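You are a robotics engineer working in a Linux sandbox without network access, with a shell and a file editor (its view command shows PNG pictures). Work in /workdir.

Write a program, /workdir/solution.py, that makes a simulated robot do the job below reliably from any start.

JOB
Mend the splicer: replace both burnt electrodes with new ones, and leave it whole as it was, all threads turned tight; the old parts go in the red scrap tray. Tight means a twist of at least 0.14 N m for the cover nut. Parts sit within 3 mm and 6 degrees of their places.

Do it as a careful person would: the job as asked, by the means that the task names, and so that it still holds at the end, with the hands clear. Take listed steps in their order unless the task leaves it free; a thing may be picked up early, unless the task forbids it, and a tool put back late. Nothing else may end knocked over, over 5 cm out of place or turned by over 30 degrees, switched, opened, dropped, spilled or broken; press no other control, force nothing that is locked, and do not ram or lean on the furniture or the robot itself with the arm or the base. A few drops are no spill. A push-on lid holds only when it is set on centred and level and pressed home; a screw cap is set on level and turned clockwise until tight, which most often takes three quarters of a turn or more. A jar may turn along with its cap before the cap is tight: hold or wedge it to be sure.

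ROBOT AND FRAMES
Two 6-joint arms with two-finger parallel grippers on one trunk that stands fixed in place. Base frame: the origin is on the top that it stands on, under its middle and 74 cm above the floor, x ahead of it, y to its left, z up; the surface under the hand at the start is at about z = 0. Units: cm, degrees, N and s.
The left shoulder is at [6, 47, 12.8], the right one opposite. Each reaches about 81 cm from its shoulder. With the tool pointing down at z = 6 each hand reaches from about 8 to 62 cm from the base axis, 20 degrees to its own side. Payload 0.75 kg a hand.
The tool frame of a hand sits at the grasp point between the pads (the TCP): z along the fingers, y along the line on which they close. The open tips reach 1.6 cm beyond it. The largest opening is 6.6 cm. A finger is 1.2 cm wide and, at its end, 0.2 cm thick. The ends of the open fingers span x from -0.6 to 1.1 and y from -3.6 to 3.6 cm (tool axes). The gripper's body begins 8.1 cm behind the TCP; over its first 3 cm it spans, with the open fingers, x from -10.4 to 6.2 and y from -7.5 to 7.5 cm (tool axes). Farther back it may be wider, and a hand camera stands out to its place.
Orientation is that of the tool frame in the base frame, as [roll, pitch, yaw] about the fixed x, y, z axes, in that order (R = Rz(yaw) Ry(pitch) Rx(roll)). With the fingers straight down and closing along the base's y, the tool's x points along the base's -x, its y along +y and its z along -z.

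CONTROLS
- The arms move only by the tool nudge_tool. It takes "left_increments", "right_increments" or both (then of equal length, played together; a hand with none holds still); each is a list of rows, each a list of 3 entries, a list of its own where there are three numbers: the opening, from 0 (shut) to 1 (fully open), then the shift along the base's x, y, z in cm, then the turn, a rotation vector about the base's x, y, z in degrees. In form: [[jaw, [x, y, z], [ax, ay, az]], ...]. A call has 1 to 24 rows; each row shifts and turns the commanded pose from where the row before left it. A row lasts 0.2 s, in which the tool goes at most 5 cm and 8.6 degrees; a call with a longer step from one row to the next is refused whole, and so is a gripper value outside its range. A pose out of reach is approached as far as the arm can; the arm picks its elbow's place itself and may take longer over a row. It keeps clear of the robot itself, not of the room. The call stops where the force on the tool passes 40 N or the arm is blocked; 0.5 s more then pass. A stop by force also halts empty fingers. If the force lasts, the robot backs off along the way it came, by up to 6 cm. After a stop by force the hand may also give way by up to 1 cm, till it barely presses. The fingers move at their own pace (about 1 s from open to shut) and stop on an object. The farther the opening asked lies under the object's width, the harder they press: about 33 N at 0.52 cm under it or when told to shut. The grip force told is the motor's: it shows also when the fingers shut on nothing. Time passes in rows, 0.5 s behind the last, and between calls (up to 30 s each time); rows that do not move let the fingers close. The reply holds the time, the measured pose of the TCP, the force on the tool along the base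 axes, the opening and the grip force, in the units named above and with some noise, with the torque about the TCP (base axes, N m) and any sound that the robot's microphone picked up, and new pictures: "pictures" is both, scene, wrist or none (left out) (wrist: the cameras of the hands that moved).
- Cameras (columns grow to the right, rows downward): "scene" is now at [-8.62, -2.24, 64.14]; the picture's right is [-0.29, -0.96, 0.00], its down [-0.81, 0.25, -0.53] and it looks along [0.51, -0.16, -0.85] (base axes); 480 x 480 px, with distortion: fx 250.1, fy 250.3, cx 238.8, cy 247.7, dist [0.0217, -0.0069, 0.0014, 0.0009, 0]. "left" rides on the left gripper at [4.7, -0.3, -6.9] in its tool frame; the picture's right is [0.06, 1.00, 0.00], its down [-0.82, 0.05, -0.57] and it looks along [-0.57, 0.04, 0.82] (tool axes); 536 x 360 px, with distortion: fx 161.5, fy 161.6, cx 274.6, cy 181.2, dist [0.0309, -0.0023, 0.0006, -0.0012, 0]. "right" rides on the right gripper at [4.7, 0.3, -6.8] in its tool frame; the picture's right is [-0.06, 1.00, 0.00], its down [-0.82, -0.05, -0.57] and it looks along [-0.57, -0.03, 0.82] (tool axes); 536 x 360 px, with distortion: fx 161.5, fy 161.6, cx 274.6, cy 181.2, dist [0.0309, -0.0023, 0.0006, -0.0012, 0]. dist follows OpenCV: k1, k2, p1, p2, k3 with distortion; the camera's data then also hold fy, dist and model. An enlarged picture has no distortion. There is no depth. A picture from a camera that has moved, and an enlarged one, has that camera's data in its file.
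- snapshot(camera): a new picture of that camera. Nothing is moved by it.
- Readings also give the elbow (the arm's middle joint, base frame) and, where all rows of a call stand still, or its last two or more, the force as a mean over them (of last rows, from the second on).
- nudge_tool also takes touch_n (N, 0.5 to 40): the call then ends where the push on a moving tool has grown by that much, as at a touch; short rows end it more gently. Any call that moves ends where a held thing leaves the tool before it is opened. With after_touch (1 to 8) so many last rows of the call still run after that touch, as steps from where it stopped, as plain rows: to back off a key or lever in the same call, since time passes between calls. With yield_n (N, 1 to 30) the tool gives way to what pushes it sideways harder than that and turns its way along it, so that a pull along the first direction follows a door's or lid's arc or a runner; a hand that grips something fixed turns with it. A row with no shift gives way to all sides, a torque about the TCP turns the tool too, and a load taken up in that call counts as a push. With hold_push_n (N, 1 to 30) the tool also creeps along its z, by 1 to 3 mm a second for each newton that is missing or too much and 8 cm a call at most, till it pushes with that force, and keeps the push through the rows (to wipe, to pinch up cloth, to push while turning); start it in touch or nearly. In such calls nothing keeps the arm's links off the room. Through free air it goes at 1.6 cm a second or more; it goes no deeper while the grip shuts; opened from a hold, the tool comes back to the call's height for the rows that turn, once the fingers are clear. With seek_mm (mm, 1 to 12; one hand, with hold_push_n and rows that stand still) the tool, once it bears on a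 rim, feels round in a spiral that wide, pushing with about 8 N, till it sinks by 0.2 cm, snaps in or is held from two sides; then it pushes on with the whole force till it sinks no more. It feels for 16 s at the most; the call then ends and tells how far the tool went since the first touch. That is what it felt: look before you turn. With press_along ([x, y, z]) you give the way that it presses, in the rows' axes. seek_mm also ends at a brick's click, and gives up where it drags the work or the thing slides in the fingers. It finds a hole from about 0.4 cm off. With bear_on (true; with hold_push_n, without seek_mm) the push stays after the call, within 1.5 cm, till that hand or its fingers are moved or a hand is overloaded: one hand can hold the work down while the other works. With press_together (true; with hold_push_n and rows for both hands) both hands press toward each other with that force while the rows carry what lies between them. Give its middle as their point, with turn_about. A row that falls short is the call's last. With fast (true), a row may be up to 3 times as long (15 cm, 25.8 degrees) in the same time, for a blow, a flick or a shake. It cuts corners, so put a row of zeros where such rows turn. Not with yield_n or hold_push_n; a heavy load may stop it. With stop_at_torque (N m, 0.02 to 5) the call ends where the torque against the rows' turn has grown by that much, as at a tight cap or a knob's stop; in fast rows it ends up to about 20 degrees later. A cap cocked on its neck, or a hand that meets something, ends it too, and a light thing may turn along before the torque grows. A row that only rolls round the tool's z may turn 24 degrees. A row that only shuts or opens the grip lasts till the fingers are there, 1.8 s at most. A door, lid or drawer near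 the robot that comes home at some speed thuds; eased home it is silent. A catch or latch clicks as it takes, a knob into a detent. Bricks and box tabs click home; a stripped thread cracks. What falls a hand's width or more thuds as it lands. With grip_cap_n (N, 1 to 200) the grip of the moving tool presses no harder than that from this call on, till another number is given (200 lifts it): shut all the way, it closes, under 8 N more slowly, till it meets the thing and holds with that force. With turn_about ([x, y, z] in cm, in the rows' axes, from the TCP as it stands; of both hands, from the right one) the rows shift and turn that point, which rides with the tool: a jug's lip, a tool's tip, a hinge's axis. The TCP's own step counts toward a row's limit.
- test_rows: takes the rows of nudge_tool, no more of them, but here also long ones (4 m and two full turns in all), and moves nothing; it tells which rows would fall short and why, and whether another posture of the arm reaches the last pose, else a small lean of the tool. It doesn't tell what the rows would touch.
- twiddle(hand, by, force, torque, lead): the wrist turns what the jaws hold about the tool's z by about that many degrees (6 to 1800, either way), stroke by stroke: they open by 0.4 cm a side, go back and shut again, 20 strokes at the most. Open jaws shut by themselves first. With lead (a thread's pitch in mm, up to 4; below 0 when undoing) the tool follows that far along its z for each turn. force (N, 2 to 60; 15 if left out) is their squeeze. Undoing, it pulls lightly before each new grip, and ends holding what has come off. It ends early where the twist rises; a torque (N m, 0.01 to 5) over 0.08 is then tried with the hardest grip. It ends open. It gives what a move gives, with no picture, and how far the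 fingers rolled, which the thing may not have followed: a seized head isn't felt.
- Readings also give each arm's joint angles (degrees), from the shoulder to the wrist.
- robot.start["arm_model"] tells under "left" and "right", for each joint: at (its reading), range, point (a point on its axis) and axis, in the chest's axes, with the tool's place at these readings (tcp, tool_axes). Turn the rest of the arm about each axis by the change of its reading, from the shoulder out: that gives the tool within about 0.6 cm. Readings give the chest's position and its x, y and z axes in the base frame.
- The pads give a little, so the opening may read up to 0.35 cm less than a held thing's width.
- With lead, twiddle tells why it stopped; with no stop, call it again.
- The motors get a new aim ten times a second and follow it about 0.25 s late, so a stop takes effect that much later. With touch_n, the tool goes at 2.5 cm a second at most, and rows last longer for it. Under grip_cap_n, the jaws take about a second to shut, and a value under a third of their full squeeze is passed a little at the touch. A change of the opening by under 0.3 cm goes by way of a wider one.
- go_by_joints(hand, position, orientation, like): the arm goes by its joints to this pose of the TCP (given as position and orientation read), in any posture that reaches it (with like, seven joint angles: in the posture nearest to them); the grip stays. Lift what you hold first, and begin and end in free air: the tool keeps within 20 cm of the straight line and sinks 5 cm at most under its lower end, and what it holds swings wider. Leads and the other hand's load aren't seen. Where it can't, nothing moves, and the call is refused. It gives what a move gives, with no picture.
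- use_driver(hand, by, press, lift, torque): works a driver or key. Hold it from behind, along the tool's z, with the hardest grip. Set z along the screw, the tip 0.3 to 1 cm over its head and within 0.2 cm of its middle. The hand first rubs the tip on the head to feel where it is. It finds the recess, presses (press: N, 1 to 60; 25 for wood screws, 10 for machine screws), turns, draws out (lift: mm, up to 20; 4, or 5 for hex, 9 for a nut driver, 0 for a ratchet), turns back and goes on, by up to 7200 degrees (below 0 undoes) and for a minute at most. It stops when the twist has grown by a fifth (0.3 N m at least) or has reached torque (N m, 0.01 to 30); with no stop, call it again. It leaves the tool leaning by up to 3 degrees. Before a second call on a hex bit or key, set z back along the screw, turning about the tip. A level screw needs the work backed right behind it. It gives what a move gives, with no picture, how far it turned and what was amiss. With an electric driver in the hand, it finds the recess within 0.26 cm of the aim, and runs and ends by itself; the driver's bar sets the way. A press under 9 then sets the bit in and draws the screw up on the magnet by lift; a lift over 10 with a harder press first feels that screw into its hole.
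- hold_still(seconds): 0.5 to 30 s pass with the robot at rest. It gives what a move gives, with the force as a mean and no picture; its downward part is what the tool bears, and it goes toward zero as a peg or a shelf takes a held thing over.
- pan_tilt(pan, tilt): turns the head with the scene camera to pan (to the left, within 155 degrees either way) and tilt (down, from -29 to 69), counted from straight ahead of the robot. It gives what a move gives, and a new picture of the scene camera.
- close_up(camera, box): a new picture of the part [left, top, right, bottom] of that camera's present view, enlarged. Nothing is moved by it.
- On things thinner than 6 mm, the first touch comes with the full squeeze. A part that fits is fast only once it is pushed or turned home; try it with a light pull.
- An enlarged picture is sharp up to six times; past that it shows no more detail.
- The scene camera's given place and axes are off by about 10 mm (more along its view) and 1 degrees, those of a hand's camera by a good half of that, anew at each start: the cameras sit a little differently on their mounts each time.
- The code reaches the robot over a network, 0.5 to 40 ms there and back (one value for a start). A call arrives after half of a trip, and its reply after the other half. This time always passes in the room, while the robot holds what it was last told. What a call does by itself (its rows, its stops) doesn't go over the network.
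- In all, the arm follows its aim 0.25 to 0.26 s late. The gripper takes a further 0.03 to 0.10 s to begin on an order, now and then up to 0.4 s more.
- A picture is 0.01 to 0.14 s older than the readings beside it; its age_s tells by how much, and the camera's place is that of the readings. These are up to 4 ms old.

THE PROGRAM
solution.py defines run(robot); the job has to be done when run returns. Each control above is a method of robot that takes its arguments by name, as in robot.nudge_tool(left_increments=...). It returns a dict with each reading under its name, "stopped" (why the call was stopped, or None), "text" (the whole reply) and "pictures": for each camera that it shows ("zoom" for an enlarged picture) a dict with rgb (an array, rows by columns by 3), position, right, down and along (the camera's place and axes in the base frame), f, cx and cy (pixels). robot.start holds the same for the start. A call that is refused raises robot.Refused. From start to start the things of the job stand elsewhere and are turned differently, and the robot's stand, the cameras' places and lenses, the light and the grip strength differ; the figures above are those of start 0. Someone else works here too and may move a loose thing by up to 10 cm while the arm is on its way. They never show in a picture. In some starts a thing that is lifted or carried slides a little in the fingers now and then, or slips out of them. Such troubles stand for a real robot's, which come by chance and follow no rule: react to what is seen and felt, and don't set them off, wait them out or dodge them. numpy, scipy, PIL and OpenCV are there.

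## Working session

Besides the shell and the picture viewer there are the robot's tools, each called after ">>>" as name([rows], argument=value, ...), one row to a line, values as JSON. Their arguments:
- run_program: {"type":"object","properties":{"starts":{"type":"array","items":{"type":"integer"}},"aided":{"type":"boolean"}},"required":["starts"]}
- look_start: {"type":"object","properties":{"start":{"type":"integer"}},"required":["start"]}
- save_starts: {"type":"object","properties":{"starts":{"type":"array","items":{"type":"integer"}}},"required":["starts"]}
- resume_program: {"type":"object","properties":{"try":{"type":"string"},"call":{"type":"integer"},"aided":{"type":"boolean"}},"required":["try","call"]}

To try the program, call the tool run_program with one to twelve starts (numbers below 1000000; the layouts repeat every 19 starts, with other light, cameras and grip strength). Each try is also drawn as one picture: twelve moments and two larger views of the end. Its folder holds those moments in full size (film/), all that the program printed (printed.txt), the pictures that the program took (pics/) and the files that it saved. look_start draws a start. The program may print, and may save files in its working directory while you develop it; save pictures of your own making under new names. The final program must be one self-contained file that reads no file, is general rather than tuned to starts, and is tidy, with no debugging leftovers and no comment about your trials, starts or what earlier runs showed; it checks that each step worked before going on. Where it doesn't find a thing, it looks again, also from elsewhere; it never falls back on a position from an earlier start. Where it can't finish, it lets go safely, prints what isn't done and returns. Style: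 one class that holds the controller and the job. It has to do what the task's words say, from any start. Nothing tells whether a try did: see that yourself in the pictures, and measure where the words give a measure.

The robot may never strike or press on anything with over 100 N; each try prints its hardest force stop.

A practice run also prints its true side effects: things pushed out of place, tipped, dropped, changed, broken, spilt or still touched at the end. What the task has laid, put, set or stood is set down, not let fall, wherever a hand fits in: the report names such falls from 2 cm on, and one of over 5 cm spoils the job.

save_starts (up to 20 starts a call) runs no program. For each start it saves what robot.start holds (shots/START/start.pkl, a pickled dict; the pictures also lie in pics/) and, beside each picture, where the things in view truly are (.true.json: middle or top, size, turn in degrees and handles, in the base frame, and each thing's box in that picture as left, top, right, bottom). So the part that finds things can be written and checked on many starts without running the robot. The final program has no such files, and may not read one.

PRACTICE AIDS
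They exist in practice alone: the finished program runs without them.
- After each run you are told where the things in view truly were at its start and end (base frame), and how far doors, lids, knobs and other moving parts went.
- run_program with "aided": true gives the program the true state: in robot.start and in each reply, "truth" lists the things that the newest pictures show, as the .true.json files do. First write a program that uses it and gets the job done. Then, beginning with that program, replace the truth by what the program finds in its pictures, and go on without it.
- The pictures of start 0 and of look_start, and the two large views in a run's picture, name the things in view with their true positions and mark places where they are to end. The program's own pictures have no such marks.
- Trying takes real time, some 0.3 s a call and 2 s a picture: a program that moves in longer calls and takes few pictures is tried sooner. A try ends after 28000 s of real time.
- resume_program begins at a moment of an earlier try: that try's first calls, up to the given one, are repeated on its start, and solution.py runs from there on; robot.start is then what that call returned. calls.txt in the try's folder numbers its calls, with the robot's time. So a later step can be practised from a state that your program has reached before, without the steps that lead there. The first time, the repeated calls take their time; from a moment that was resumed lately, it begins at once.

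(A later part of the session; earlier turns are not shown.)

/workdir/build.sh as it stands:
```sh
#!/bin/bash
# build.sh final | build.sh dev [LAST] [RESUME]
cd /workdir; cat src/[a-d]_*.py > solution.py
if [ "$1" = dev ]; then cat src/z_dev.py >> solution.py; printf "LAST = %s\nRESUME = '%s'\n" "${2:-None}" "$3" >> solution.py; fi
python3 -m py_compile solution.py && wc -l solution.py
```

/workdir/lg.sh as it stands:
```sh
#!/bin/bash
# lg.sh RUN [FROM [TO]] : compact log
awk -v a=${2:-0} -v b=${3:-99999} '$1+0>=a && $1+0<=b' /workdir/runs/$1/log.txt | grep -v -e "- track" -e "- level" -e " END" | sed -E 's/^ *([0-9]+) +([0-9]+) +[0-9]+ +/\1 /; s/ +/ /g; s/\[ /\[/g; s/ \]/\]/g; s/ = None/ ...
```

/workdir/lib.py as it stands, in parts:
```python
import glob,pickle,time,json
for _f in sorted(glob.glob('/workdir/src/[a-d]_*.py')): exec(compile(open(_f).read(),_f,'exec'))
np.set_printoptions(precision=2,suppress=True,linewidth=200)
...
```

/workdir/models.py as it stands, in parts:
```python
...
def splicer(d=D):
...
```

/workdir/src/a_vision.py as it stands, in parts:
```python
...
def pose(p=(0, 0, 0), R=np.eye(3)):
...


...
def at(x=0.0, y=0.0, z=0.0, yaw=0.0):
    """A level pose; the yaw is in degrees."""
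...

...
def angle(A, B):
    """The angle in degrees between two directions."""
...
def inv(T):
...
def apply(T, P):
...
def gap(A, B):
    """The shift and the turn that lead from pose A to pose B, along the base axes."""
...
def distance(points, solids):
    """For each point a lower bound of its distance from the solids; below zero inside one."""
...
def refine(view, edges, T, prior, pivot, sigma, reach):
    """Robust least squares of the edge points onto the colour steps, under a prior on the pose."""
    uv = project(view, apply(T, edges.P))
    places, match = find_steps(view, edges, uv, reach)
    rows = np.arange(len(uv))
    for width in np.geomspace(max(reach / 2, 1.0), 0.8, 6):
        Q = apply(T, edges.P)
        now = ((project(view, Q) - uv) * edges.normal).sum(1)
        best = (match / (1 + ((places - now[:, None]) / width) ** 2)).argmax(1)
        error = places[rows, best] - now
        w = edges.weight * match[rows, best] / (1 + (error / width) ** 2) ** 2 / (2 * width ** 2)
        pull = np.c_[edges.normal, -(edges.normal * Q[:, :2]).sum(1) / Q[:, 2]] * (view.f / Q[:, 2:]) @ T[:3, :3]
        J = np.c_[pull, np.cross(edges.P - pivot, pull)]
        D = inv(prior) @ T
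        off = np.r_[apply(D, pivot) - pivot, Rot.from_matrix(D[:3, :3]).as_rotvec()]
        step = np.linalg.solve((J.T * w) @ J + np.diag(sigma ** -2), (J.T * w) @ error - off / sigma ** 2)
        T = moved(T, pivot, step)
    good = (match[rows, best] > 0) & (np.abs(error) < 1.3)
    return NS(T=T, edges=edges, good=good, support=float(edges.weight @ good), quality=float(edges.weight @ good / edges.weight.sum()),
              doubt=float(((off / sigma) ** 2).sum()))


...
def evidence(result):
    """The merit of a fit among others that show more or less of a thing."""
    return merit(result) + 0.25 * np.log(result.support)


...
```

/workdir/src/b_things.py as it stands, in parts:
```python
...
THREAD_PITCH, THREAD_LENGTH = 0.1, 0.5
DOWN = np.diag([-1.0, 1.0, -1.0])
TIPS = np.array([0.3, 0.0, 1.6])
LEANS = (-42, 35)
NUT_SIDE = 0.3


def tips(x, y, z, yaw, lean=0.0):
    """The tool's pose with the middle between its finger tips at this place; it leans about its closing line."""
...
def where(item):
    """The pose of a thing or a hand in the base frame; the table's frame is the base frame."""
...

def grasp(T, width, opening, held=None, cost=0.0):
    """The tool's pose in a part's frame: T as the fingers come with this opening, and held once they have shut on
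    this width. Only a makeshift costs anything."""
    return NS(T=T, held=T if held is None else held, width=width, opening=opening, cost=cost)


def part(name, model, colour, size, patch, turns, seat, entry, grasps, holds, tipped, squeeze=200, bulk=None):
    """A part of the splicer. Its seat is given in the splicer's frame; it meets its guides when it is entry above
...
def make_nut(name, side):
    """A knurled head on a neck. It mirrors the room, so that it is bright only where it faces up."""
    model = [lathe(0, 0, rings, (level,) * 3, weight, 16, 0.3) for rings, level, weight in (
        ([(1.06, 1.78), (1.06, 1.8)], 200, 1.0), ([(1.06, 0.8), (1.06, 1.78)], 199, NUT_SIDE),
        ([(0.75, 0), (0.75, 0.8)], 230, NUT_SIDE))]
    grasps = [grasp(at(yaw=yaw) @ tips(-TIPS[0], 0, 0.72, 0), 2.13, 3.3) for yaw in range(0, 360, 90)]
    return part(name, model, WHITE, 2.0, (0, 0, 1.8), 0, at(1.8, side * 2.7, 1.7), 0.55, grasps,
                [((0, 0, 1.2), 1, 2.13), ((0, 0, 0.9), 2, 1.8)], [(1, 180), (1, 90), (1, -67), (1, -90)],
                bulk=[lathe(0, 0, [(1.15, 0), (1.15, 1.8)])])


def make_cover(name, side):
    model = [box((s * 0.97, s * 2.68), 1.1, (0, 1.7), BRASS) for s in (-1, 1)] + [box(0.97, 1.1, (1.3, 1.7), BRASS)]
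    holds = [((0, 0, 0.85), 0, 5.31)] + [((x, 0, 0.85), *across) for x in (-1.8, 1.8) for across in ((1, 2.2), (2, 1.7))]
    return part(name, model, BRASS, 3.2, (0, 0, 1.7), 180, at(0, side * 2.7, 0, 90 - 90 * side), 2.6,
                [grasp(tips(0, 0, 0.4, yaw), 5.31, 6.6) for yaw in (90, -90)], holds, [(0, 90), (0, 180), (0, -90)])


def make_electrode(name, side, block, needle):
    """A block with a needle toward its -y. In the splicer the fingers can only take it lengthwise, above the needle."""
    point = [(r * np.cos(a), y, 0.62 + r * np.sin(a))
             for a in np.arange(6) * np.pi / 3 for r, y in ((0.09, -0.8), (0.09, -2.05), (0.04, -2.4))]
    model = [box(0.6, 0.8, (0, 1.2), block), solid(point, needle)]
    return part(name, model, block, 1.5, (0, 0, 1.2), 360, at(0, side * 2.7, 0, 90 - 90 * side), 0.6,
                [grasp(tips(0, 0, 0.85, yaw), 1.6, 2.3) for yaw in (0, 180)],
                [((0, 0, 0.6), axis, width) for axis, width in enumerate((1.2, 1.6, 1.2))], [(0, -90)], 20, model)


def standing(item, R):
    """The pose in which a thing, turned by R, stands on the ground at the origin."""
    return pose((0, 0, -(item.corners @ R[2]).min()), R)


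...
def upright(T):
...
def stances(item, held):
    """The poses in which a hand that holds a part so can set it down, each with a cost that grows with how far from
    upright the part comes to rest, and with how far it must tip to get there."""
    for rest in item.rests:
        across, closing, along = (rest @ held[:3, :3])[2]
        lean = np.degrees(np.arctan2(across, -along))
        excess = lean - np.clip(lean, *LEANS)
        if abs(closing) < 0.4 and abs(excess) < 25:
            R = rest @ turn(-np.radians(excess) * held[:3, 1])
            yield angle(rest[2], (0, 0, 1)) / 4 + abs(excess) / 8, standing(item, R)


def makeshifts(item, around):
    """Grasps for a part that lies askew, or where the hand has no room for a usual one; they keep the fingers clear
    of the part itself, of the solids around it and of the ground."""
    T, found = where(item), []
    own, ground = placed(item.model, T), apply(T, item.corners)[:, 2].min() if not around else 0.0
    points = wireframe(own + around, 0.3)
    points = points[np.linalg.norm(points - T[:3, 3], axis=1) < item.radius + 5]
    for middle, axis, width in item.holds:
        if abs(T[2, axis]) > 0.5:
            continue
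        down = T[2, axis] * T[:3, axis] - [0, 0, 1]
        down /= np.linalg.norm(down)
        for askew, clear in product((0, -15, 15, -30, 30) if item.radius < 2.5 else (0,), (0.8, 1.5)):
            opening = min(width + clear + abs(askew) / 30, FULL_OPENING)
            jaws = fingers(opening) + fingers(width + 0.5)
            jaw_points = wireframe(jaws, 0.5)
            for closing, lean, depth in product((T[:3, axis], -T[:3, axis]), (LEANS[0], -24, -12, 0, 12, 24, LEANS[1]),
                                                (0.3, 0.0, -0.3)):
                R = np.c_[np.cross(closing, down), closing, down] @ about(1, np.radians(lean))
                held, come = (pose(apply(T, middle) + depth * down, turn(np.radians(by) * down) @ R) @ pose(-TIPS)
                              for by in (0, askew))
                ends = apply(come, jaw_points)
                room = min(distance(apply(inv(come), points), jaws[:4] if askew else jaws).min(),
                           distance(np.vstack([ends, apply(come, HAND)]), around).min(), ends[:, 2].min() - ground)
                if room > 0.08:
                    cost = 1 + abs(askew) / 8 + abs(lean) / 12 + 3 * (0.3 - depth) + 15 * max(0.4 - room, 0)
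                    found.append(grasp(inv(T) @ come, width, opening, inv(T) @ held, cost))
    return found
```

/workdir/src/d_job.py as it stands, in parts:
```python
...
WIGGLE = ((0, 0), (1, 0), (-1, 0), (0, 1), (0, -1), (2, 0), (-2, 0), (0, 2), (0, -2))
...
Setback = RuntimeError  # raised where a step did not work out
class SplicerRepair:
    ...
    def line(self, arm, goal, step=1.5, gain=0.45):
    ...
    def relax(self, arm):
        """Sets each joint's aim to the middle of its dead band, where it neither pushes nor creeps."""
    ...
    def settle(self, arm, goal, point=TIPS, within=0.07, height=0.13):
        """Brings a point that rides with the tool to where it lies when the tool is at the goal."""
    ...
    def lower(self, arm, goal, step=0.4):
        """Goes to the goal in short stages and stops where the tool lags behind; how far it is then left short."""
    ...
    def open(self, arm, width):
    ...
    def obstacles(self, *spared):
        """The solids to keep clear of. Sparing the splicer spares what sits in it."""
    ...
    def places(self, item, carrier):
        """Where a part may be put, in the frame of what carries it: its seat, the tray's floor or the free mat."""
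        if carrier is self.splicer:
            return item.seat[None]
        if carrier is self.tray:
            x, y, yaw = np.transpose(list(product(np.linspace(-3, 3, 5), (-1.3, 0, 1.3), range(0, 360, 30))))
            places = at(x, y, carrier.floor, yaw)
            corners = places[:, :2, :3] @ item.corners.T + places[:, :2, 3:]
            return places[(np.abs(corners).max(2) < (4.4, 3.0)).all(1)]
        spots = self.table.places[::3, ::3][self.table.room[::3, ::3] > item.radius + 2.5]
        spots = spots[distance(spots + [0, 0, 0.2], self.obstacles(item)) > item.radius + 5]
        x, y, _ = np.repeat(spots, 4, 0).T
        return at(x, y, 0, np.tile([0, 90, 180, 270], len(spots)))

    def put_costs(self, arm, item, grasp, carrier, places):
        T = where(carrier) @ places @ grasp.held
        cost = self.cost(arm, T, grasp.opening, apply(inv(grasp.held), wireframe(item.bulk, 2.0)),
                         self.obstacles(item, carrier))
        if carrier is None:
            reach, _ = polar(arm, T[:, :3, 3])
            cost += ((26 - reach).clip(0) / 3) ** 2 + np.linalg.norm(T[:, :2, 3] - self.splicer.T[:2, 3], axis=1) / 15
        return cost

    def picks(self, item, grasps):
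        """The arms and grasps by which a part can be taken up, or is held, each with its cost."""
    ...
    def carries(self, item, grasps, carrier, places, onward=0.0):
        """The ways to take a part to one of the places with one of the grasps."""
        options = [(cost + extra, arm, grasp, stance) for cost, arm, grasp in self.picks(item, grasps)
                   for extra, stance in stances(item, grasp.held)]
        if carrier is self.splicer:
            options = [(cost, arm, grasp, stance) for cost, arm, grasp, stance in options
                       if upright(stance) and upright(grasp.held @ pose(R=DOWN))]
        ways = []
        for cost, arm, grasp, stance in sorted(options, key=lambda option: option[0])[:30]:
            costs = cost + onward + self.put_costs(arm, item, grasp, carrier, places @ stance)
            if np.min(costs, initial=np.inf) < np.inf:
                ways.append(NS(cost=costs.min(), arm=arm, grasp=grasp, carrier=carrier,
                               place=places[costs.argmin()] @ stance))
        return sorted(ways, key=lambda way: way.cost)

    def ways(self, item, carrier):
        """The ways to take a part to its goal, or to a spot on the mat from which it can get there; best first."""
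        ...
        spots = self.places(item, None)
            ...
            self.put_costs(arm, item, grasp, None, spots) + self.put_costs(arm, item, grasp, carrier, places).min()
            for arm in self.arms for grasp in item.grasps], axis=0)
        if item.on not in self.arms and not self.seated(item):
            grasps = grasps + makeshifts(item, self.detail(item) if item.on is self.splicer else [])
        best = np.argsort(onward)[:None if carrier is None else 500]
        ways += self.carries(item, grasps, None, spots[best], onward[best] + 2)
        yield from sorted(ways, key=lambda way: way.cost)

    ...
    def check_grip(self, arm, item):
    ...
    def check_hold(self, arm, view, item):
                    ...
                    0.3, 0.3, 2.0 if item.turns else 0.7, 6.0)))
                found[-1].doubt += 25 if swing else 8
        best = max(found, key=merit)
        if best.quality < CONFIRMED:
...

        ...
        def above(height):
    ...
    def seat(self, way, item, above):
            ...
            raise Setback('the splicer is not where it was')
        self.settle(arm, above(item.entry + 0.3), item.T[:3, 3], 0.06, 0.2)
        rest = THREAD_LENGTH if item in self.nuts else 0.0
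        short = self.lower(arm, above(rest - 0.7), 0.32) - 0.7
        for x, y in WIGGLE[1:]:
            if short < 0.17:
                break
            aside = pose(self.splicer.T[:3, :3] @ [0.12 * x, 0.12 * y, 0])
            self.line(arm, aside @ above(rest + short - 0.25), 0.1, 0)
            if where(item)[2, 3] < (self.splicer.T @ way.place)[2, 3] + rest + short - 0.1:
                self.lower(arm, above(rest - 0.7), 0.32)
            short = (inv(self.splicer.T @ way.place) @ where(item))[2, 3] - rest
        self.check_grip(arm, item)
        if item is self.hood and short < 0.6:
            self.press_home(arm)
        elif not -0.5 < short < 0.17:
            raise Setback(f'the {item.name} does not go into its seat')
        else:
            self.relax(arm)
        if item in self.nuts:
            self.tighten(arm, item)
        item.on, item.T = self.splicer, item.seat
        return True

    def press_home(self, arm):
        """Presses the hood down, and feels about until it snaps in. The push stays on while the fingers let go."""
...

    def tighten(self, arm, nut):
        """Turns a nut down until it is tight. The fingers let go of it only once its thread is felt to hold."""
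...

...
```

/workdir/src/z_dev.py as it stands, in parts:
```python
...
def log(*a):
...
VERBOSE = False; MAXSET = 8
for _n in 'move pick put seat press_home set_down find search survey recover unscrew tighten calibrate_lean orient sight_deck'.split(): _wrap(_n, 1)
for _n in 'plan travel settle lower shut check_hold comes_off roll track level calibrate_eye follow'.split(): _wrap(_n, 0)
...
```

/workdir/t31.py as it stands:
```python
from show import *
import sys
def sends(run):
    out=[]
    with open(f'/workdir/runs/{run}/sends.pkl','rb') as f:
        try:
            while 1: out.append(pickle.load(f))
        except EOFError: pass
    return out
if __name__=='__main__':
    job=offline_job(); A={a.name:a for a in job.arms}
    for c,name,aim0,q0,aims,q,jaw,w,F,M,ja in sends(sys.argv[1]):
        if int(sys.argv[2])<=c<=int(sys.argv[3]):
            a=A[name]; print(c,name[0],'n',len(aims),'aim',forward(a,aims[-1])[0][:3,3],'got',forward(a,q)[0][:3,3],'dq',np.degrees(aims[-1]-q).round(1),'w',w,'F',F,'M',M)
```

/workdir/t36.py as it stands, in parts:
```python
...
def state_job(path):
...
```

View /workdir/pics/m19.png

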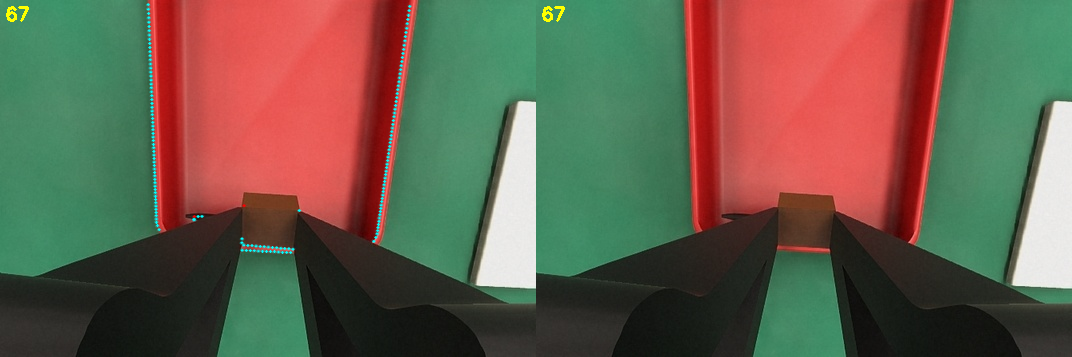

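```bash
cd /workdir && python3 - <<'E'
def sub(p,a,b,n=1):
    s=open(p).read(); assert s.count(a)>=1,(p,a); assert n==0 or s.count(a)==n,(p,a,s.count(a)); open(p,'w').write(s.replace(a,b))
V,B,D='src/a_vision.py','src/b_things.py','src/d_job.py'
sub(V,"0.25 * np.log(result.support)","0.25 * np.log(1 + result.support)")
sub(V,"""    return NS(T=T, edges=edges, good=good, support=float(edges.weight @ good), quality=float(edges.weight @ good / edges.weight.sum()),
              doubt=float(((off / sigma) ** 2).sum()))""","""    return NS(T=T, edges=edges, good=good, support=edges.weight @ good,
              quality=edges.weight @ good / edges.weight.sum(), doubt=((off / sigma) ** 2).sum())""")
sub(B,"NUT_SIDE = 0.3\n","")
sub(B,"""        ([(1.06, 1.78), (1.06, 1.8)], 200, 1.0), ([(1.06, 0.8), (1.06, 1.78)], 199, NUT_SIDE),
        ([(0.75, 0), (0.75, 0.8)], 230, NUT_SIDE))]""","""        ([(1.07, 1.78), (1.07, 1.8)], 200, 1.0), ([(1.07, 0.8), (1.07, 1.78)], 199, 0.3),
        ([(0.75, 0), (0.75, 0.8)], 230, 0.3))]""")
sub(B,"""    this width. Only a makeshift costs anything.\"\"\"""","""    this width. The surest grasps cost nothing.\"\"\"""")
sub(B,"""    holds = [((0, 0, 0.85), 0, 5.31)] + [((x, 0, 0.85), *across) for x in (-1.8, 1.8) for across in ((1, 2.2), (2, 1.7))]
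""","""    holds = [((x, 0, 0.85), *across) for x in (-1.8, 1.8) for across in ((1, 2.2), (2, 1.7))]
    holds.append(((0, 0, 0.85), 0, 5.31))
""")
sub(B,"""    return part(name, model, block, 1.5, (0, 0, 1.2), 360, at(0, side * 2.7, 0, 90 - 90 * side), 0.6,
                [grasp(tips(0, 0, 0.85, yaw), 1.6, 2.3) for yaw in (0, 180)],
""","""    grasps = [grasp(tips(0, 0, 0.85, yaw, lean), 1.6, 2.3, cost=abs(lean) / 5)
              for yaw in (0, 180) for lean in (0, -25, 25)]
    return part(name, model, block, 1.5, (0, 0, 1.2), 360, at(0, side * 2.7, 0, 90 - 90 * side), 0.6, grasps,
""")
sub(B,"""    upright the part comes to rest, and with how far it must tip to get there.\"\"\"
""","""    upright the part comes to rest, and with how far it must tip to get there. The last resort is just as it hangs.\"\"\"
    yield 60, standing(item, DOWN @ held[:3, :3].T)
""")
sub(B,"def standing(item, R):",'''def fits_in(item, held):
    """Whether a part that is held so can go into the splicer: that takes one of its usual grasps."""
    axes = [1, 2] if item.turns else [2]
    return any((np.abs((usual.T.T @ held).diagonal()[axes]) > 0.994).all() for usual in item.grasps)


def standing(item, R):''')
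sub(D,"""            options = [(cost, arm, grasp, stance) for cost, arm, grasp, stance in options
                       if upright(stance) and upright(grasp.held @ pose(R=DOWN))]""","""            options = [(cost, arm, grasp, np.eye(4)) for cost, arm, grasp in self.picks(item, grasps)
                       if fits_in(item, grasp.held)]""")
sub(D,"""        options = [(cost + extra, arm, grasp, stance) for cost, arm, grasp in self.picks(item, grasps)
                   for extra, stance in stances(item, grasp.held)]
        if carrier is self.splicer:
            options = [(cost, arm, grasp, np.eye(4)) for cost, arm, grasp in self.picks(item, grasps)
                       if fits_in(item, grasp.held)]""","""        picks = self.picks(item, grasps)
        if carrier is self.splicer:
            options = [(cost, arm, grasp, np.eye(4)) for cost, arm, grasp in picks if fits_in(item, grasp.held)]
        else:
            options = [(cost + extra, arm, grasp, stance) for cost, arm, grasp in picks
                       for extra, stance in stances(item, grasp.held)]""")
sub(D,"self.obstacles(item)) > item.radius + 5]","self.obstacles(item)) > item.radius + 2]")
sub(D,"""            cost += ((26 - reach).clip(0) / 3) ** 2 + np.linalg.norm(T[:, :2, 3] - self.splicer.T[:2, 3], axis=1) / 15
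""","""            room = distance(places[:, :3, 3] * [1, 1, 0] + [0, 0, 0.2], self.obstacles(item)) - item.radius
            cost += ((26 - reach).clip(0) / 3) ** 2 + (5 - room).clip(0) ** 2
            cost += np.linalg.norm(T[:, :2, 3] - self.splicer.T[:2, 3], axis=1) / 15
""")
sub(D,"""            for arm in self.arms for grasp in item.grasps], axis=0)""","""            + grasp.cost for arm in self.arms for grasp in item.grasps], axis=0)""")
sub(D,"""        best = np.argsort(onward)[:None if carrier is None else 500]
        ways += self.carries(item, grasps, None, spots[best], onward[best] + 2)""","""        ways += self.carries(item, grasps, None, spots[onward < np.inf], onward[onward < np.inf] + 2)""")
sub(D,"found[-1].doubt += 25 if swing else 8\n        best = max(found, key=merit)","found[-1].doubt += 55 if swing else 8\n        best = max(found, key=evidence)")
sub(D,"""        self.settle(arm, above(item.entry + 0.3), item.T[:3, 3], 0.06, 0.2)
        rest = THREAD_LENGTH if item in self.nuts else 0.0
        short = self.lower(arm, above(rest - 0.7), 0.32) - 0.7
        for x, y in WIGGLE[1:]:
            if short < 0.17:
                break
            aside = pose(self.splicer.T[:3, :3] @ [0.12 * x, 0.12 * y, 0])
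            self.line(arm, aside @ above(rest + short - 0.25), 0.1, 0)
            if where(item)[2, 3] < (self.splicer.T @ way.place)[2, 3] + rest + short - 0.1:
                self.lower(arm, above(rest - 0.7), 0.32)
            short = (inv(self.splicer.T @ way.place) @ where(item))[2, 3] - rest
        self.check_grip(arm, item)
        if item is self.hood and short < 0.6:
            self.press_home(arm)
        elif not -0.5 < short < 0.17:
            raise Setback(f'the {item.name} does not go into its seat')
        else:
            self.relax(arm)
        if item in self.nuts:
            self.tighten(arm, item)
        item.on, item.T = self.splicer, item.seat
        return True
""","""        (self.screw_on if item in self.nuts else self.slide_in)(arm, item, above)
        item.on, item.T = self.splicer, item.seat
        return True

    def touch_down(self, arm, item, above, rest):
        \"\"\"Lowers a part onto its seat; how far above the height of its rest it meets something.\"\"\"
        self.settle(arm, above(item.entry + 0.3), item.T[:3, 3], 0.06, 0.2)
        short = self.lower(arm, above(rest - 0.7), 0.32) - 0.7
        self.check_grip(arm, item)
        return short

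    def slide_in(self, arm, item, above):
        \"\"\"Lowers a part into its guides, and feels about if it comes to bear on their rim.\"\"\"
        short = self.touch_down(arm, item, above, 0.0)
        for x, y in WIGGLE[1:]:
            if short < 0.17 or item is self.hood and short < 0.5:
                break
            self.line(arm, pose(self.splicer.T[:3, :3] @ [0.12 * x, 0.12 * y, 0]) @ above(short - 0.25), 0.1, 0)
            if gap(above(short), arm.T)[2] < -0.1:
                self.lower(arm, above(-0.7), 0.32)
            short = gap(above(0), arm.T)[2]
        if item is self.hood and short < 0.6:
            self.press_home(arm)
        elif -0.5 < short < 0.3:
            self.relax(arm)
        else:
            raise Setback(f'the {item.name} does not go into its seat')
""")
sub(D,"""    def tighten(self, arm, nut):""",'''    def screw_on(self, arm, nut, above):
        """Sets a nut on its stud and tightens it. Where on the camera's line of sight the nut is held shows only as
        it touches the stud."""
        for _ in range(3):
            short = self.touch_down(arm, nut, above, THREAD_LENGTH)
            if abs(short) < 0.2:
                return self.tighten(arm, nut)
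            sight = apply(nut.T, nut.cue.patch) - arm.eye[:3, 3]
            nut.T = pose(sight * short / sight[2]) @ nut.T
            self.line(arm, at(z=0.6) @ arm.T, 0.3)
        raise Setback(f'the {nut.name} does not meet its stud')

    def tighten(self, arm, nut):''')
sub('src/z_dev.py',"'move pick put seat press_home","'move pick put seat slide_in screw_on press_home")
E
grep -n "grasp.cost" src/d_job.py
```

```text
142:        if abs(arm.width + 0.09 - grasp.width) > (0.55 if grasp.cost else 0.2):
258:        return [(cost + grasp.cost, arm, grasp) for arm in self.arms
286:            + grasp.cost for arm in self.arms for grasp in item.grasps], axis=0)
```

```bash
cd /workdir && cat > ed.py <<'E'
def sub(p,a,b,n=1):
    s=open(p).read(); assert s.count(a)>=1,(p,a); assert n==0 or s.count(a)==n,(p,a,s.count(a)); open(p,'w').write(s.replace(a,b))
V,B,C,D,Z=['/workdir/src/'+x for x in ('a_vision.py','b_things.py','c_arm.py','d_job.py','z_dev.py')]
E
python3 - <<'E'
from ed import *
sub(D,"> (0.55 if grasp.cost else 0.2):","> grasp.slack:")
sub(B,"def grasp(T, width, opening, held=None, cost=0.0):","def grasp(T, width, opening, held=None, cost=0.0, slack=0.2):")
sub(B,"""    this width. The surest grasps cost nothing.\"\"\"
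    return NS(T=T, held=T if held is None else held, width=width, opening=opening, cost=cost)""","""    this width, give or take the slack. The surest grasps cost nothing.\"\"\"
    return NS(T=T, held=T if held is None else held, width=width, opening=opening, cost=cost, slack=slack)""")
sub(B,"inv(T) @ held, cost))","inv(T) @ held, cost, 0.55))")
sub(B,"""    axes = [1, 2] if item.turns else [2]
    return any((np.abs((usual.T.T @ held).diagonal()[axes]) > 0.994).all() for usual in item.grasps)""","""    return any(angle(usual.T[:3, 2], held[:3, 2]) < 6 and (angle(usual.T[:3, 1], held[:3, 1]) < 8 or not item.turns)
               for usual in item.grasps)""")
sub(D,"elif -0.5 < short < 0.3:","elif -0.5 < short < 0.17:")
E
cat > t37.py <<'E'
from t36 import *
def desc(w): return '%s cost %.1f g %s gcost %.1f to %s place %s'%(w.arm.name,w.cost,six(w.grasp.T@pose(TIPS,DOWN))[3:].round(),w.grasp.cost,w.carrier and w.carrier.name,six(w.place).round(1))
for run,k,get,car in (('041_start51',8,lambda j:j.burnt[0],lambda j:j.tray),('041_start51',8,lambda j:j.burnt[1],lambda j:j.tray),('041_start51',8,lambda j:j.new[0],lambda j:j.splicer),('041_start51',8,lambda j:j.new[1],lambda j:j.splicer),('041_start53',10,lambda j:j.new[0],lambda j:j.splicer),('038_start49',9,lambda j:j.burnt[1],lambda j:j.tray),('038_start50',5,lambda j:j.burnt[1],lambda j:j.tray),('038_start50',5,lambda j:j.new[1],lambda j:j.splicer),('038_start39',10,lambda j:j.new[0],lambda j:j.splicer),('038_start39',14,lambda j:j.nuts[0],lambda j:j.splicer),('038_start39',16,lambda j:j.bridge,lambda j:j.splicer)):
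    job=state_job(glob.glob(f'/workdir/runs/{run}/state{k:02d}_*')[0]); it=get(job)
    t=time.time(); g=job.ways(it,car(job)); w=next(g,None); t1=time.time()-t
    rest=list(g)
    print(run,k,it.name,'first %.1fs all %.1fs'%(t1,time.time()-t),w and desc(w),len(rest))
    for w in rest[:2]: print('    ',desc(w))
E
python3 t37.py
```

```text
041_start51 8 first burnt electrode first 1.8s all 1.8s right cost 15.8 g [ 0. 25.  0.] gcost 5.0 to scrap tray place [ -3.    0.    0.4   0.    0.  -30. ] 17
     right cost 16.0 g [ 39.  -0. 176.] gcost 5.0 to scrap tray place [  -1.5   -1.3    0.4   -0.    -0.  -120. ]
     right cost 22.2 g [ 0. 25.  0.] gcost 5.0 to None place [ 33. -22.   0.  -0.  -0. -90.]
041_start51 8 second burnt electrode first 0.2s all 1.8s right cost 8.2 g [0. 0. 0.] gcost 0.0 to scrap tray place [-3.   0.   0.4  0.   0.  30. ] 23
     right cost 8.4 g [  0.   0. 180.] gcost 0.0 to scrap tray place [  -3.    -1.3    0.4   -0.    -0.  -150. ]
     right cost 12.3 g [  0. -25.   0.] gcost 5.0 to scrap tray place [-3.  -1.3  0.4  0.   0.  60. ]
041_start51 8 first new electrode first 2.6s all 2.6s left cost 14.9 g [0. 0. 0.] gcost 0.0 to splicer place [0.  2.7 0.  0.  0.  0. ] 33
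     left cost 17.5 g [  0.   0. 180.] gcost 0.0 to splicer place [0.  2.7 0.  0.  0.  0. ]
     right cost 19.3 g [ 39.  -0. 176.] gcost 5.0 to splicer place [0.  2.7 0.  0.  0.  0. ]
041_start51 8 second new electrode first 0.0s all 3.1s right cost 8.3 g [0. 0. 0.] gcost 0.0 to splicer place [  0.   -2.7   0.    0.    0.  180. ] 33
     right cost 8.6 g [  0.   0. 180.] gcost 0.0 to splicer place [  0.   -2.7   0.    0.    0.  180. ]
     right cost 12.4 g [-39.   0. 176.] gcost 5.0 to splicer place [  0.   -2.7   0.    0.    0.  180. ]
041_start53 10 first new electrode first 0.1s all 2.1s left cost 8.0 g [  0.   0. 180.] gcost 0.0 to splicer place [0.  2.7 0.  0.  0.  0. ] 33
     left cost 8.7 g [0. 0. 0.] gcost 0.0 to splicer place [0.  2.7 0.  0.  0.  0. ]
     left cost 12.8 g [ 39.  -0. 176.] gcost 5.0 to splicer place [0.  2.7 0.  0.  0.  0. ]
038_start49 9 second burnt electrode first 0.2s all 1.5s right cost 7.4 g [0. 0. 0.] gcost 0.0 to scrap tray place [-3.  -1.3  0.4  0.   0.  60. ] 19
     right cost 7.7 g [  0. -25.   0.] gcost 5.0 to scrap tray place [3.  0.  0.4 0.  0.  0. ]
     right cost 8.5 g [ 0. 25.  0.] gcost 5.0 to scrap tray place [  3.    0.    0.4   0.    0.  180. ]
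038_start50 5 second burnt electrode first 0.9s all 0.9s right cost 49.4 g [ 39.  -0. 176.] gcost 5.0 to None place [  6.  14.   0.  -0.  -0. -90.] 7
     right cost 57.4 g [ 0. 25.  0.] gcost 5.0 to None place [-3. 11.  0.  0.  0.  0.]
     right cost 65.6 g [0. 0. 0.] gcost 0.0 to None place [  0. -16.   0.   0.   0.  90.]
038_start50 5 second new electrode first 1.3s all 1.3s left cost 53.7 g [0. 0. 0.] gcost 0.0 to None place [  6.  14.   0.  -0.  -0. -90.] 29
     left cost 55.8 g [  8. -10.  75.] gcost 4.8 to None place [  0. -13.   0.   0.   0. 180.]
     left cost 55.8 g [  8. -10.  75.] gcost 4.8 to None place [  0. -13.   0.   0.   0. 180.]
038_start39 10 first new electrode first 2.0s all 2.0s right cost 10.2 g [0. 0. 0.] gcost 0.0 to splicer place [0.  2.7 0.  0.  0.  0. ] 30
     right cost 18.0 g [ 19.  19. -89.] gcost 5.8 to None place [ 51. -52.   0.   0.   0. 180.]
     right cost 18.0 g [ 19.  19. -89.] gcost 5.8 to None place [ 51. -52.   0.   0.   0. 180.]
038_start39 14 first cover nut first 0.0s all 2.7s right cost 0.1 g [  0.   0. 180.] gcost 0.0 to splicer place [1.8 2.7 1.7 0.  0.  0. ] 33
     right cost 0.4 g [ 0.  0. 90.] gcost 0.0 to splicer place [1.8 2.7 1.7 0.  0.  0. ]
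     right cost 0.4 g [ -0.  -0. -90.] gcost 0.0 to splicer place [1.8 2.7 1.7 0.  0.  0. ]
038_start39 16 mirror bridge first 0.0s all 1.3s right cost 1.2 g [ 0.  0. 90.] gcost 0.0 to splicer place [0.  0.  1.7 0.  0.  0. ] 31
     right cost 1.4 g [  0.   0. -90.] gcost 0.0 to splicer place [0.  0.  1.7 0.  0.  0. ]
     right cost 6.3 g [ 0.  0. 90.] gcost 0.0 to None place [  0. -19.   0.   0.   0.   0.]
```

```bash
cd /workdir && ./build.sh dev
```

```text
1712 solution.py
```

>>> run_program(starts=[51,53,54,55,56,57,49,50,40,42,46,47], aided=true)

```text
start 51: the program ran to its end; ended at 1373 s after 920 calls; force stops 0; side effects: none; picture: runs/042_start51/film.png
truly, at the start (base frame, cm): splicer body middle [20.6, 5.6, 6.3], turned -81.0 degrees; new electrode middle [8.6, -8.2, 0.6], turned -4.0 degrees; new electrode middle [25.9, -25.8, 0.6], turned -52.0 degrees; wind hood middle [20.7, 5.6, 12.9], turned -81.0 degrees; red scrap tray top [18.9, -13.2, 0.4], turned -160.0 degrees; leaflet middle [48.6, -12.7, 13.3], turned -87.0 degrees; red scrap tray middle [18.9, -13.2, 1.3], turned -160.0 degrees; electrode holder middle [6.0, -23.5, 0.5], turned -90.0 degrees
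truly, at the end (base frame, cm): splicer body middle [20.5, 5.6, 6.3], turned -82.0 degrees; new electrode middle [18.8, 5.3, 10.6], turned -82.0 degrees; wind hood middle [20.6, 5.6, 12.9], turned -82.0 degrees; burnt electrode middle [21.7, -13.8, 1.0], turned 140.0 degrees; burnt electrode middle [15.8, -14.8, 1.0], turned 170.0 degrees; red scrap tray top [18.9, -13.2, 0.4], turned -160.0 degrees; leaflet middle [48.6, -12.7, 13.3], turned -87.0 degrees
SB 458 the left hand did not get to where it was sent

start 53: the program ran to its end; ended at 1422 s after 972 calls; force stops 0; side effects: none; picture: runs/042_start53/film.png
truly, at the start (base frame, cm): splicer body middle [21.1, -2.4, 6.3], turned 144.0 degrees; new electrode middle [30.3, 33.8, 0.6], turned -155.0 degrees; new electrode middle [31.6, 24.7, 0.6], turned -6.0 degrees; wind hood middle [21.1, -2.4, 12.9], turned 144.0 degrees; red scrap tray top [10.5, 27.0, 0.4], turned 90.0 degrees; electrode holder middle [24.0, 23.5, 0.5], turned 90.0 degrees; red scrap tray middle [10.5, 27.0, 1.3], turned 90.0 degrees
truly, at the end (base frame, cm): splicer body middle [21.1, -2.4, 6.3], turned 145.0 degrees; new electrode middle [22.1, -0.9, 10.6], turned 144.0 degrees; new electrode middle [20.0, -3.9, 10.6], turned -35.0 degrees; wind hood middle [21.0, -2.4, 12.9], turned 145.0 degrees; burnt electrode middle [10.8, 28.2, 1.0], turned 90.0 degrees; burnt electrode middle [9.6, 24.2, 1.0], turned 90.0 degrees; red scrap tray top [10.5, 26.9, 0.4], turned 90.0 degrees; electrode holder middle [24.0, 23.5, 0.5], turned 90.0 degrees; red scrap tray middle [10.5, 26.9, 1.3], turned 90.0 degrees
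SB 396 the fingers met something on their way to the first burnt electrode
SB 508 the first new electrode is not where it was

start 54: the program ran to its end; ended at 1527 s after 1024 calls; force stops 0; side effects: none; picture: runs/042_start54/film.png
truly, at the start (base frame, cm): splicer body middle [19.1, -13.3, 6.3], turned 60.0 degrees; new electrode middle [2.2, 9.3, 0.6], turned 27.0 degrees; new electrode middle [13.5, 3.0, 0.6], turned 81.0 degrees; wind hood middle [19.0, -13.3, 12.9], turned 60.0 degrees; red scrap tray top [5.5, 22.0, 0.4], turned 90.0 degrees
truly, at the end (base frame, cm): splicer body middle [19.1, -13.3, 6.3], turned 59.0 degrees; wind hood middle [19.0, -13.3, 12.9], turned 59.0 degrees; burnt electrode middle [5.3, 24.9, 1.0], turned -91.0 degrees; burnt electrode middle [4.6, 18.5, 1.0], turned 90.0 degrees; red scrap tray top [5.5, 22.0, 0.4], turned 90.0 degrees
SB 499 the fingers did not get hold of the first new electrode

start 55: the program ran to its end; ended at 1313 s after 884 calls; force stops 0; side effects: none; picture: runs/042_start55/film.png
truly, at the start (base frame, cm): splicer body middle [16.8, -2.6, 6.3], turned 106.0 degrees; new electrode middle [17.2, 29.9, 0.6], turned 63.0 degrees; new electrode middle [12.1, 27.4, 0.6], turned 163.0 degrees; wind hood middle [16.7, -2.6, 12.9], turned 106.0 degrees; red scrap tray top [6.6, 16.1, 0.4], turned -115.0 degrees; electrode holder middle [19.0, 18.5, 0.5], turned 90.0 degrees; red scrap tray middle [6.6, 16.1, 1.3], turned -115.0 degrees
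truly, at the end (base frame, cm): splicer body middle [16.8, -2.6, 6.3], turned 106.0 degrees; new electrode middle [14.9, -3.2, 10.6], turned -74.0 degrees; wind hood middle [16.7, -2.6, 12.9], turned 106.0 degrees; burnt electrode middle [4.1, 14.4, 1.0], turned 6.0 degrees; burnt electrode middle [8.9, 18.8, 1.0], turned -85.0 degrees; red scrap tray top [6.6, 16.1, 0.4], turned -115.0 degrees
SB 204 the fingers met something on their way to the second cover nut

start 56: the program ran to its end; ended at 1338 s after 931 calls; force stops 0; side effects: none; picture: runs/042_start56/film.png
truly, at the start (base frame, cm): splicer body middle [15.8, -7.4, 6.3], turned -65.0 degrees; new electrode middle [3.3, -33.1, 0.6], turned 0.0 degrees; new electrode middle [6.7, 7.3, 0.6], turned 63.0 degrees; wind hood middle [15.9, -7.4, 12.9], turned -65.0 degrees; red scrap tray top [19.5, -27.0, 0.4], turned -90.0 degrees; red scrap tray middle [19.5, -27.0, 1.3], turned -90.0 degrees; leaflet middle [48.6, -8.6, 13.3], turned -82.0 degrees; electrode holder middle [6.0, -23.5, 0.5], turned -90.0 degrees
truly, at the end (base frame, cm): splicer body middle [15.8, -7.5, 6.3], turned -66.0 degrees; wind hood middle [15.9, -7.4, 12.9], turned -65.0 degrees; burnt electrode middle [19.3, -30.1, 1.0], turned -119.0 degrees; burnt electrode middle [18.8, -26.4, 1.0], turned 60.0 degrees; red scrap tray top [19.5, -26.9, 0.4], turned -90.0 degrees; red scrap tray middle [19.5, -26.9, 1.3], turned -90.0 degrees
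SB 507 the first electrode cover is not where it was

start 57: the program ran to its end; ended at 66 s after 34 calls; force stops 1, the hardest at 47 N; side effects: none; picture: runs/042_start57/film.png
truly, at the start (base frame, cm): splicer body middle [18.7, 2.2, 6.3], turned -89.0 degrees; new electrode middle [11.6, -15.7, 0.6], turned -150.0 degrees; new electrode middle [24.8, -9.0, 0.6], turned -50.0 degrees; wind hood middle [18.8, 2.2, 12.9], turned -89.0 degrees; red scrap tray top [19.5, -27.0, 0.4], turned -90.0 degrees; leaflet middle [39.8, -12.6, 13.3], turned -91.0 degrees; red scrap tray middle [19.5, -27.0, 1.3], turned -90.0 degrees; electrode holder middle [6.0, -23.5, 0.5], turned -90.0 degrees
truly, at the end (base frame, cm): splicer body middle [18.7, 2.2, 6.3], turned -89.0 degrees; new electrode middle [11.6, -15.7, 0.6], turned -150.0 degrees; new electrode middle [24.8, -9.0, 0.6], turned -50.0 degrees; wind hood middle [18.8, 2.2, 12.9], turned -89.0 degrees; red scrap tray top [19.5, -27.0, 0.4], turned -90.0 degrees; red scrap tray middle [19.5, -27.0, 1.3], turned -90.0 degrees; leaflet middle [39.8, -12.6, 13.3], turned -91.0 degrees
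SB 32 the right arm was stopped: stopped in row 15 (right hand): the force o
Stopped: the right arm was stopped: stopped in row 15 (right hand): the force on the tool passed its limit at 47 N (the readings are from after the stop); the commanded pose is now the measured one. Not done: find the things, take off the wind hood, look into the splicer, take off the mirror bridge, take off the first cover nut, take off the second cover nut, take off the first electrode cover, take off the second electrode cover, scrap the first burnt electrode, scrap the second burnt electrode, fit the first new electrode, fit the second new electrode, put back the first electrode cover, put back the second electrode cover, put back the first cover nut, put back the second cover nut, put back the mirror bridge, put back the wind hood.

start 49: the program ran to its end; ended at 1297 s after 854 calls; force stops 0; side effects: none; picture: runs/042_start49/film.png
truly, at the start (base frame, cm): splicer body middle [14.2, -5.8, 6.3], turned -97.0 degrees; new electrode middle [5.7, -26.3, 0.6], turned 141.0 degrees; new electrode middle [-3.7, -9.8, 0.6], turned -63.0 degrees; wind hood middle [14.3, -5.8, 12.9], turned -97.0 degrees; red scrap tray top [14.5, -22.0, 0.4], turned -90.0 degrees; red scrap tray middle [14.5, -22.0, 1.3], turned -90.0 degrees
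truly, at the end (base frame, cm): splicer body middle [14.2, -5.9, 6.3], turned -97.0 degrees; wind hood middle [14.3, -5.9, 12.9], turned -97.0 degrees; burnt electrode middle [15.9, -24.2, 1.0], turned 180.0 degrees; burnt electrode middle [13.1, -23.7, 1.0], turned 0.0 degrees; red scrap tray top [14.5, -22.0, 0.4], turned -90.0 degrees

start 50: the program ran to its end; ended at 865 s after 577 calls; force stops 0; side effects: none; picture: runs/042_start50/film.png
truly, at the start (base frame, cm): splicer body middle [41.1, -13.4, 6.3], turned 101.0 degrees; new electrode middle [40.5, 10.7, 0.6], turned -1.0 degrees; new electrode middle [48.2, 9.7, 0.6], turned 50.0 degrees; wind hood middle [41.0, -13.5, 12.9], turned 101.0 degrees; red scrap tray top [35.5, 22.0, 0.4], turned 90.0 degrees; leaflet middle [17.4, -14.3, 13.3], turned 86.0 degrees; red scrap tray middle [35.5, 22.0, 1.3], turned 90.0 degrees; electrode holder middle [49.0, 18.5, 0.5], turned 90.0 degrees
truly, at the end (base frame, cm): splicer body middle [40.9, -13.3, 6.3], turned 103.0 degrees; new electrode middle [40.5, 10.7, 0.6], turned -1.0 degrees; electrode cover middle [43.5, -12.8, 10.9], turned 103.0 degrees; new electrode middle [48.2, 9.7, 0.6], turned 50.0 degrees; electrode cover middle [38.1, -14.0, 10.9], turned 102.0 degrees; cover nut middle [43.1, -11.0, 12.6], turned 103.0 degrees; wind hood middle [39.1, -37.1, 2.9], turned 180.0 degrees; burnt electrode middle [42.6, -13.0, 10.6], turned 103.0 degrees; burnt electrode middle [39.0, -13.8, 10.6], turned -77.0 degrees; red scrap tray top [35.5, 22.0, 0.4], turned 90.0 degrees; leaflet middle [17.4, -14.3, 13.3], turned 86.0 degrees; electrode holder middle [49.0, 18.5, 0.5], turned 90.0 degrees; red scrap tray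 middle [35.5, 22.0, 1.3], turned 90.0 degrees
SB 195 the right arm was stopped: stopped in row 22 (right hand): the held th
SB 237 the fingers did not get hold of the first cover nut
SB 294 the fingers did not get hold of the first cover nut
SB 328 the first cover nut is not where it was
SB 373 the fingers did not get hold of the first cover nut
SB 402 there is no way to take the first cover nut to its place
SB 471 the fingers did not get hold of the first cover nut
SB 528 the fingers did not get hold of the first cover nut
", line 1705, in g
    f()
    ~^^
  File "solution.py", line 1645, in g
    try: r = f(self, *a, **k)
             ~^^^^^^^^^^^^^^^
  File "solution.py", line 1536, in move
    if (item.on is way.arm or self.pick(way, item)) and self.put(way, item) and way.carrier is carrier:
                              ~~~~~~~~~^^^^^^^^^^^
  File "solution.py", line 1648, in g
    if _S.setbacks > MAXSET: log('SETBACK in', text, ':', e); raise SystemError('too many setbacks')
                                                              ^^^^^^^^^^^^^^^^^^^^^^^^^^^^^^^^^^^^^^
SystemError: too many setbacks

start 40: the program ran to its end; ended at 1449 s after 985 calls; force stops 0; side effects: none; picture: runs/042_start40/film.png
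truly, at the start (base frame, cm): splicer body middle [15.5, -3.4, 6.3], turned -88.0 degrees; new electrode middle [8.1, -21.6, 1.2], turned 24.0 degrees; new electrode middle [6.9, -35.0, 0.6], turned 37.0 degrees; wind hood middle [15.6, -3.4, 12.9], turned -88.0 degrees; red scrap tray top [19.5, -27.0, 0.4], turned -90.0 degrees; red scrap tray middle [19.5, -27.0, 1.3], turned -90.0 degrees; leaflet middle [44.7, -5.6, 13.3], turned -84.0 degrees; electrode holder middle [5.5, -23.2, 0.5], turned -57.0 degrees
truly, at the end (base frame, cm): splicer body middle [15.5, -3.5, 6.3], turned -88.0 degrees; wind hood middle [15.6, -3.5, 12.9], turned -88.0 degrees; burnt electrode middle [19.2, -30.4, 1.0], turned -120.0 degrees; burnt electrode middle [18.7, -25.0, 1.0], turned 61.0 degrees; red scrap tray top [19.5, -26.9, 0.4], turned -90.0 degrees; red scrap tray middle [19.5, -26.9, 1.3], turned -90.0 degrees
SB 352 the fingers met something on their way to the first electrode cover

start 42: the program ran to its end; ended at 1322 s after 847 calls; force stops 0; side effects: none; picture: runs/042_start42/film.png
truly, at the start (base frame, cm): splicer body middle [16.2, 5.2, 6.3], turned -75.0 degrees; new electrode middle [-2.0, -34.3, 0.6], turned 149.0 degrees; new electrode middle [-7.2, -25.6, 0.6], turned 25.0 degrees; wind hood middle [16.3, 5.3, 12.9], turned -75.0 degrees; red scrap tray top [15.5, -18.3, 0.4], turned 62.0 degrees; leaflet middle [40.3, 0.1, 13.3], turned -94.0 degrees; red scrap tray middle [15.5, -18.3, 1.3], turned 62.0 degrees; electrode holder middle [1.0, -23.5, 0.5], turned -90.0 degrees
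truly, at the end (base frame, cm): splicer body middle [16.2, 5.3, 6.3], turned -74.0 degrees; wind hood middle [16.3, 5.3, 12.9], turned -74.0 degrees; burnt electrode middle [17.7, -16.1, 1.0], turned -119.0 degrees; burnt electrode middle [14.0, -20.5, 1.0], turned -89.0 degrees; red scrap tray top [15.5, -18.3, 0.4], turned 61.0 degrees

start 46: the program ran to its end; ended at 1474 s after 1012 calls; force stops 0; side effects: none; picture: runs/042_start46/film.png
truly, at the start (base frame, cm): splicer body middle [16.4, 4.7, 6.3], turned -81.0 degrees; new electrode middle [7.5, -10.9, 0.6], turned 175.0 degrees; new electrode middle [7.5, -31.8, 0.6], turned 51.0 degrees; wind hood middle [16.5, 4.7, 12.9], turned -81.0 degrees; red scrap tray top [19.5, -27.0, 0.4], turned -90.0 degrees; leaflet middle [41.8, -15.6, 13.3], turned -86.0 degrees; red scrap tray middle [19.5, -27.0, 1.3], turned -90.0 degrees; electrode holder middle [6.0, -23.5, 0.5], turned -90.0 degrees
truly, at the end (base frame, cm): splicer body middle [16.6, 5.0, 6.3], turned -78.0 degrees; wind hood middle [16.7, 5.0, 12.9], turned -78.0 degrees; burnt electrode middle [20.5, -24.4, 1.0], turned -91.0 degrees; burnt electrode middle [20.3, -29.5, 1.0], turned 62.0 degrees; red scrap tray top [19.5, -27.0, 0.4], turned -90.0 degrees; leaflet middle [41.8, -15.6, 13.3], turned -86.0 degrees; red scrap tray middle [19.5, -27.0, 1.3], turned -90.0 degrees
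SB 751 the second cover nut is not where it was

start 47: the program ran to its end; ended at 2159 s after 1500 calls; force stops 0; side effects: none; picture: runs/042_start47/film.png
truly, at the start (base frame, cm): splicer body middle [17.5, -4.4, 6.3], turned -58.0 degrees; new electrode middle [4.2, -31.1, 0.6], turned -97.0 degrees; new electrode middle [-1.5, -22.6, 0.6], turned 115.0 degrees; wind hood middle [17.5, -4.3, 12.9], turned -58.0 degrees; red scrap tray top [19.0, -22.1, 0.4], turned 167.0 degrees; red scrap tray middle [19.0, -22.1, 1.3], turned 167.0 degrees; leaflet middle [46.7, -10.6, 13.3], turned -83.0 degrees; electrode holder middle [6.0, -23.5, 0.5], turned -90.0 degrees
truly, at the end (base frame, cm): splicer body middle [22.6, -4.5, 6.3], turned -24.0 degrees; wind hood middle [22.6, -4.4, 12.9], turned -24.0 degrees; burnt electrode middle [16.5, -21.8, 1.0], turned -42.0 degrees; burnt electrode middle [21.3, -23.4, 1.0], turned 47.0 degrees; red scrap tray top [19.0, -22.1, 0.4], turned 167.0 degrees; red scrap tray middle [19.0, -22.1, 1.3], turned 167.0 degrees
SB 90 the fingers met something on their way to the mirror bridge
SB 745 the splicer is not where it was
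SB 1000 the right arm was stopped: stopped in row 1 (right hand): the held thi
SB 1053 the right arm was stopped: stopped in row 14 (right hand): the held th
SB 1107 the right arm was stopped: stopped in row 1 (right hand): the held thi
```

```bash
cd /workdir; ./lg.sh 042_start57 0 40; python3 t31.py 042_start57 28 34
```

```text
2 ===== 0 find the things
6 - calibrate_eye left [4.8 -0.32 -6.95]
10 - calibrate_eye right [5.14 0.13 -7.52]
10 > survey [0]
12 > search splicer
12 > find None splicer [26.25 -1.11 0.] 75
28 < find = False 
31 STOP stopped in row 15 (right hand): the force on the tool passed its limit at 47 N (the readings are from after the stop); the commanded pose is n
32 SETBACK in follow right (38, 6) : the right arm was stopped: stopped in row 15 (right hand): the force on the tool passed its limit at 47 N (the re
29 r n 1 aim [ 33.84 -46.98  33.56] got [ 33.86 -46.89  33.14] dq [-0.1 -0.4 -0.4 -0.1 -0.2 -0.2] w 6.6 F [2.5, 1.1, 4.0] M [0.01, 0.21, 0.0]
32 r n 39 aim [24.45 -4.19 11.76] got [24.57 -4.42 15.9 ] dq [ 0.4  3.2  3.  -0.4 -4.1  1.7] w 6.6 F [0.0, 2.8, 1.0] M [-0.28, 0.0, -0.01]
34 r n 40 aim [ 33.71 -46.99  33.55] got [ 33.86 -46.95  33.04] dq [-0.2 -0.9 -0.2  0.1 -0.4  0.2] w 6.6 F [0.6, -0.5, -1.6] M [0.0, 0.04, 0.02]
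```

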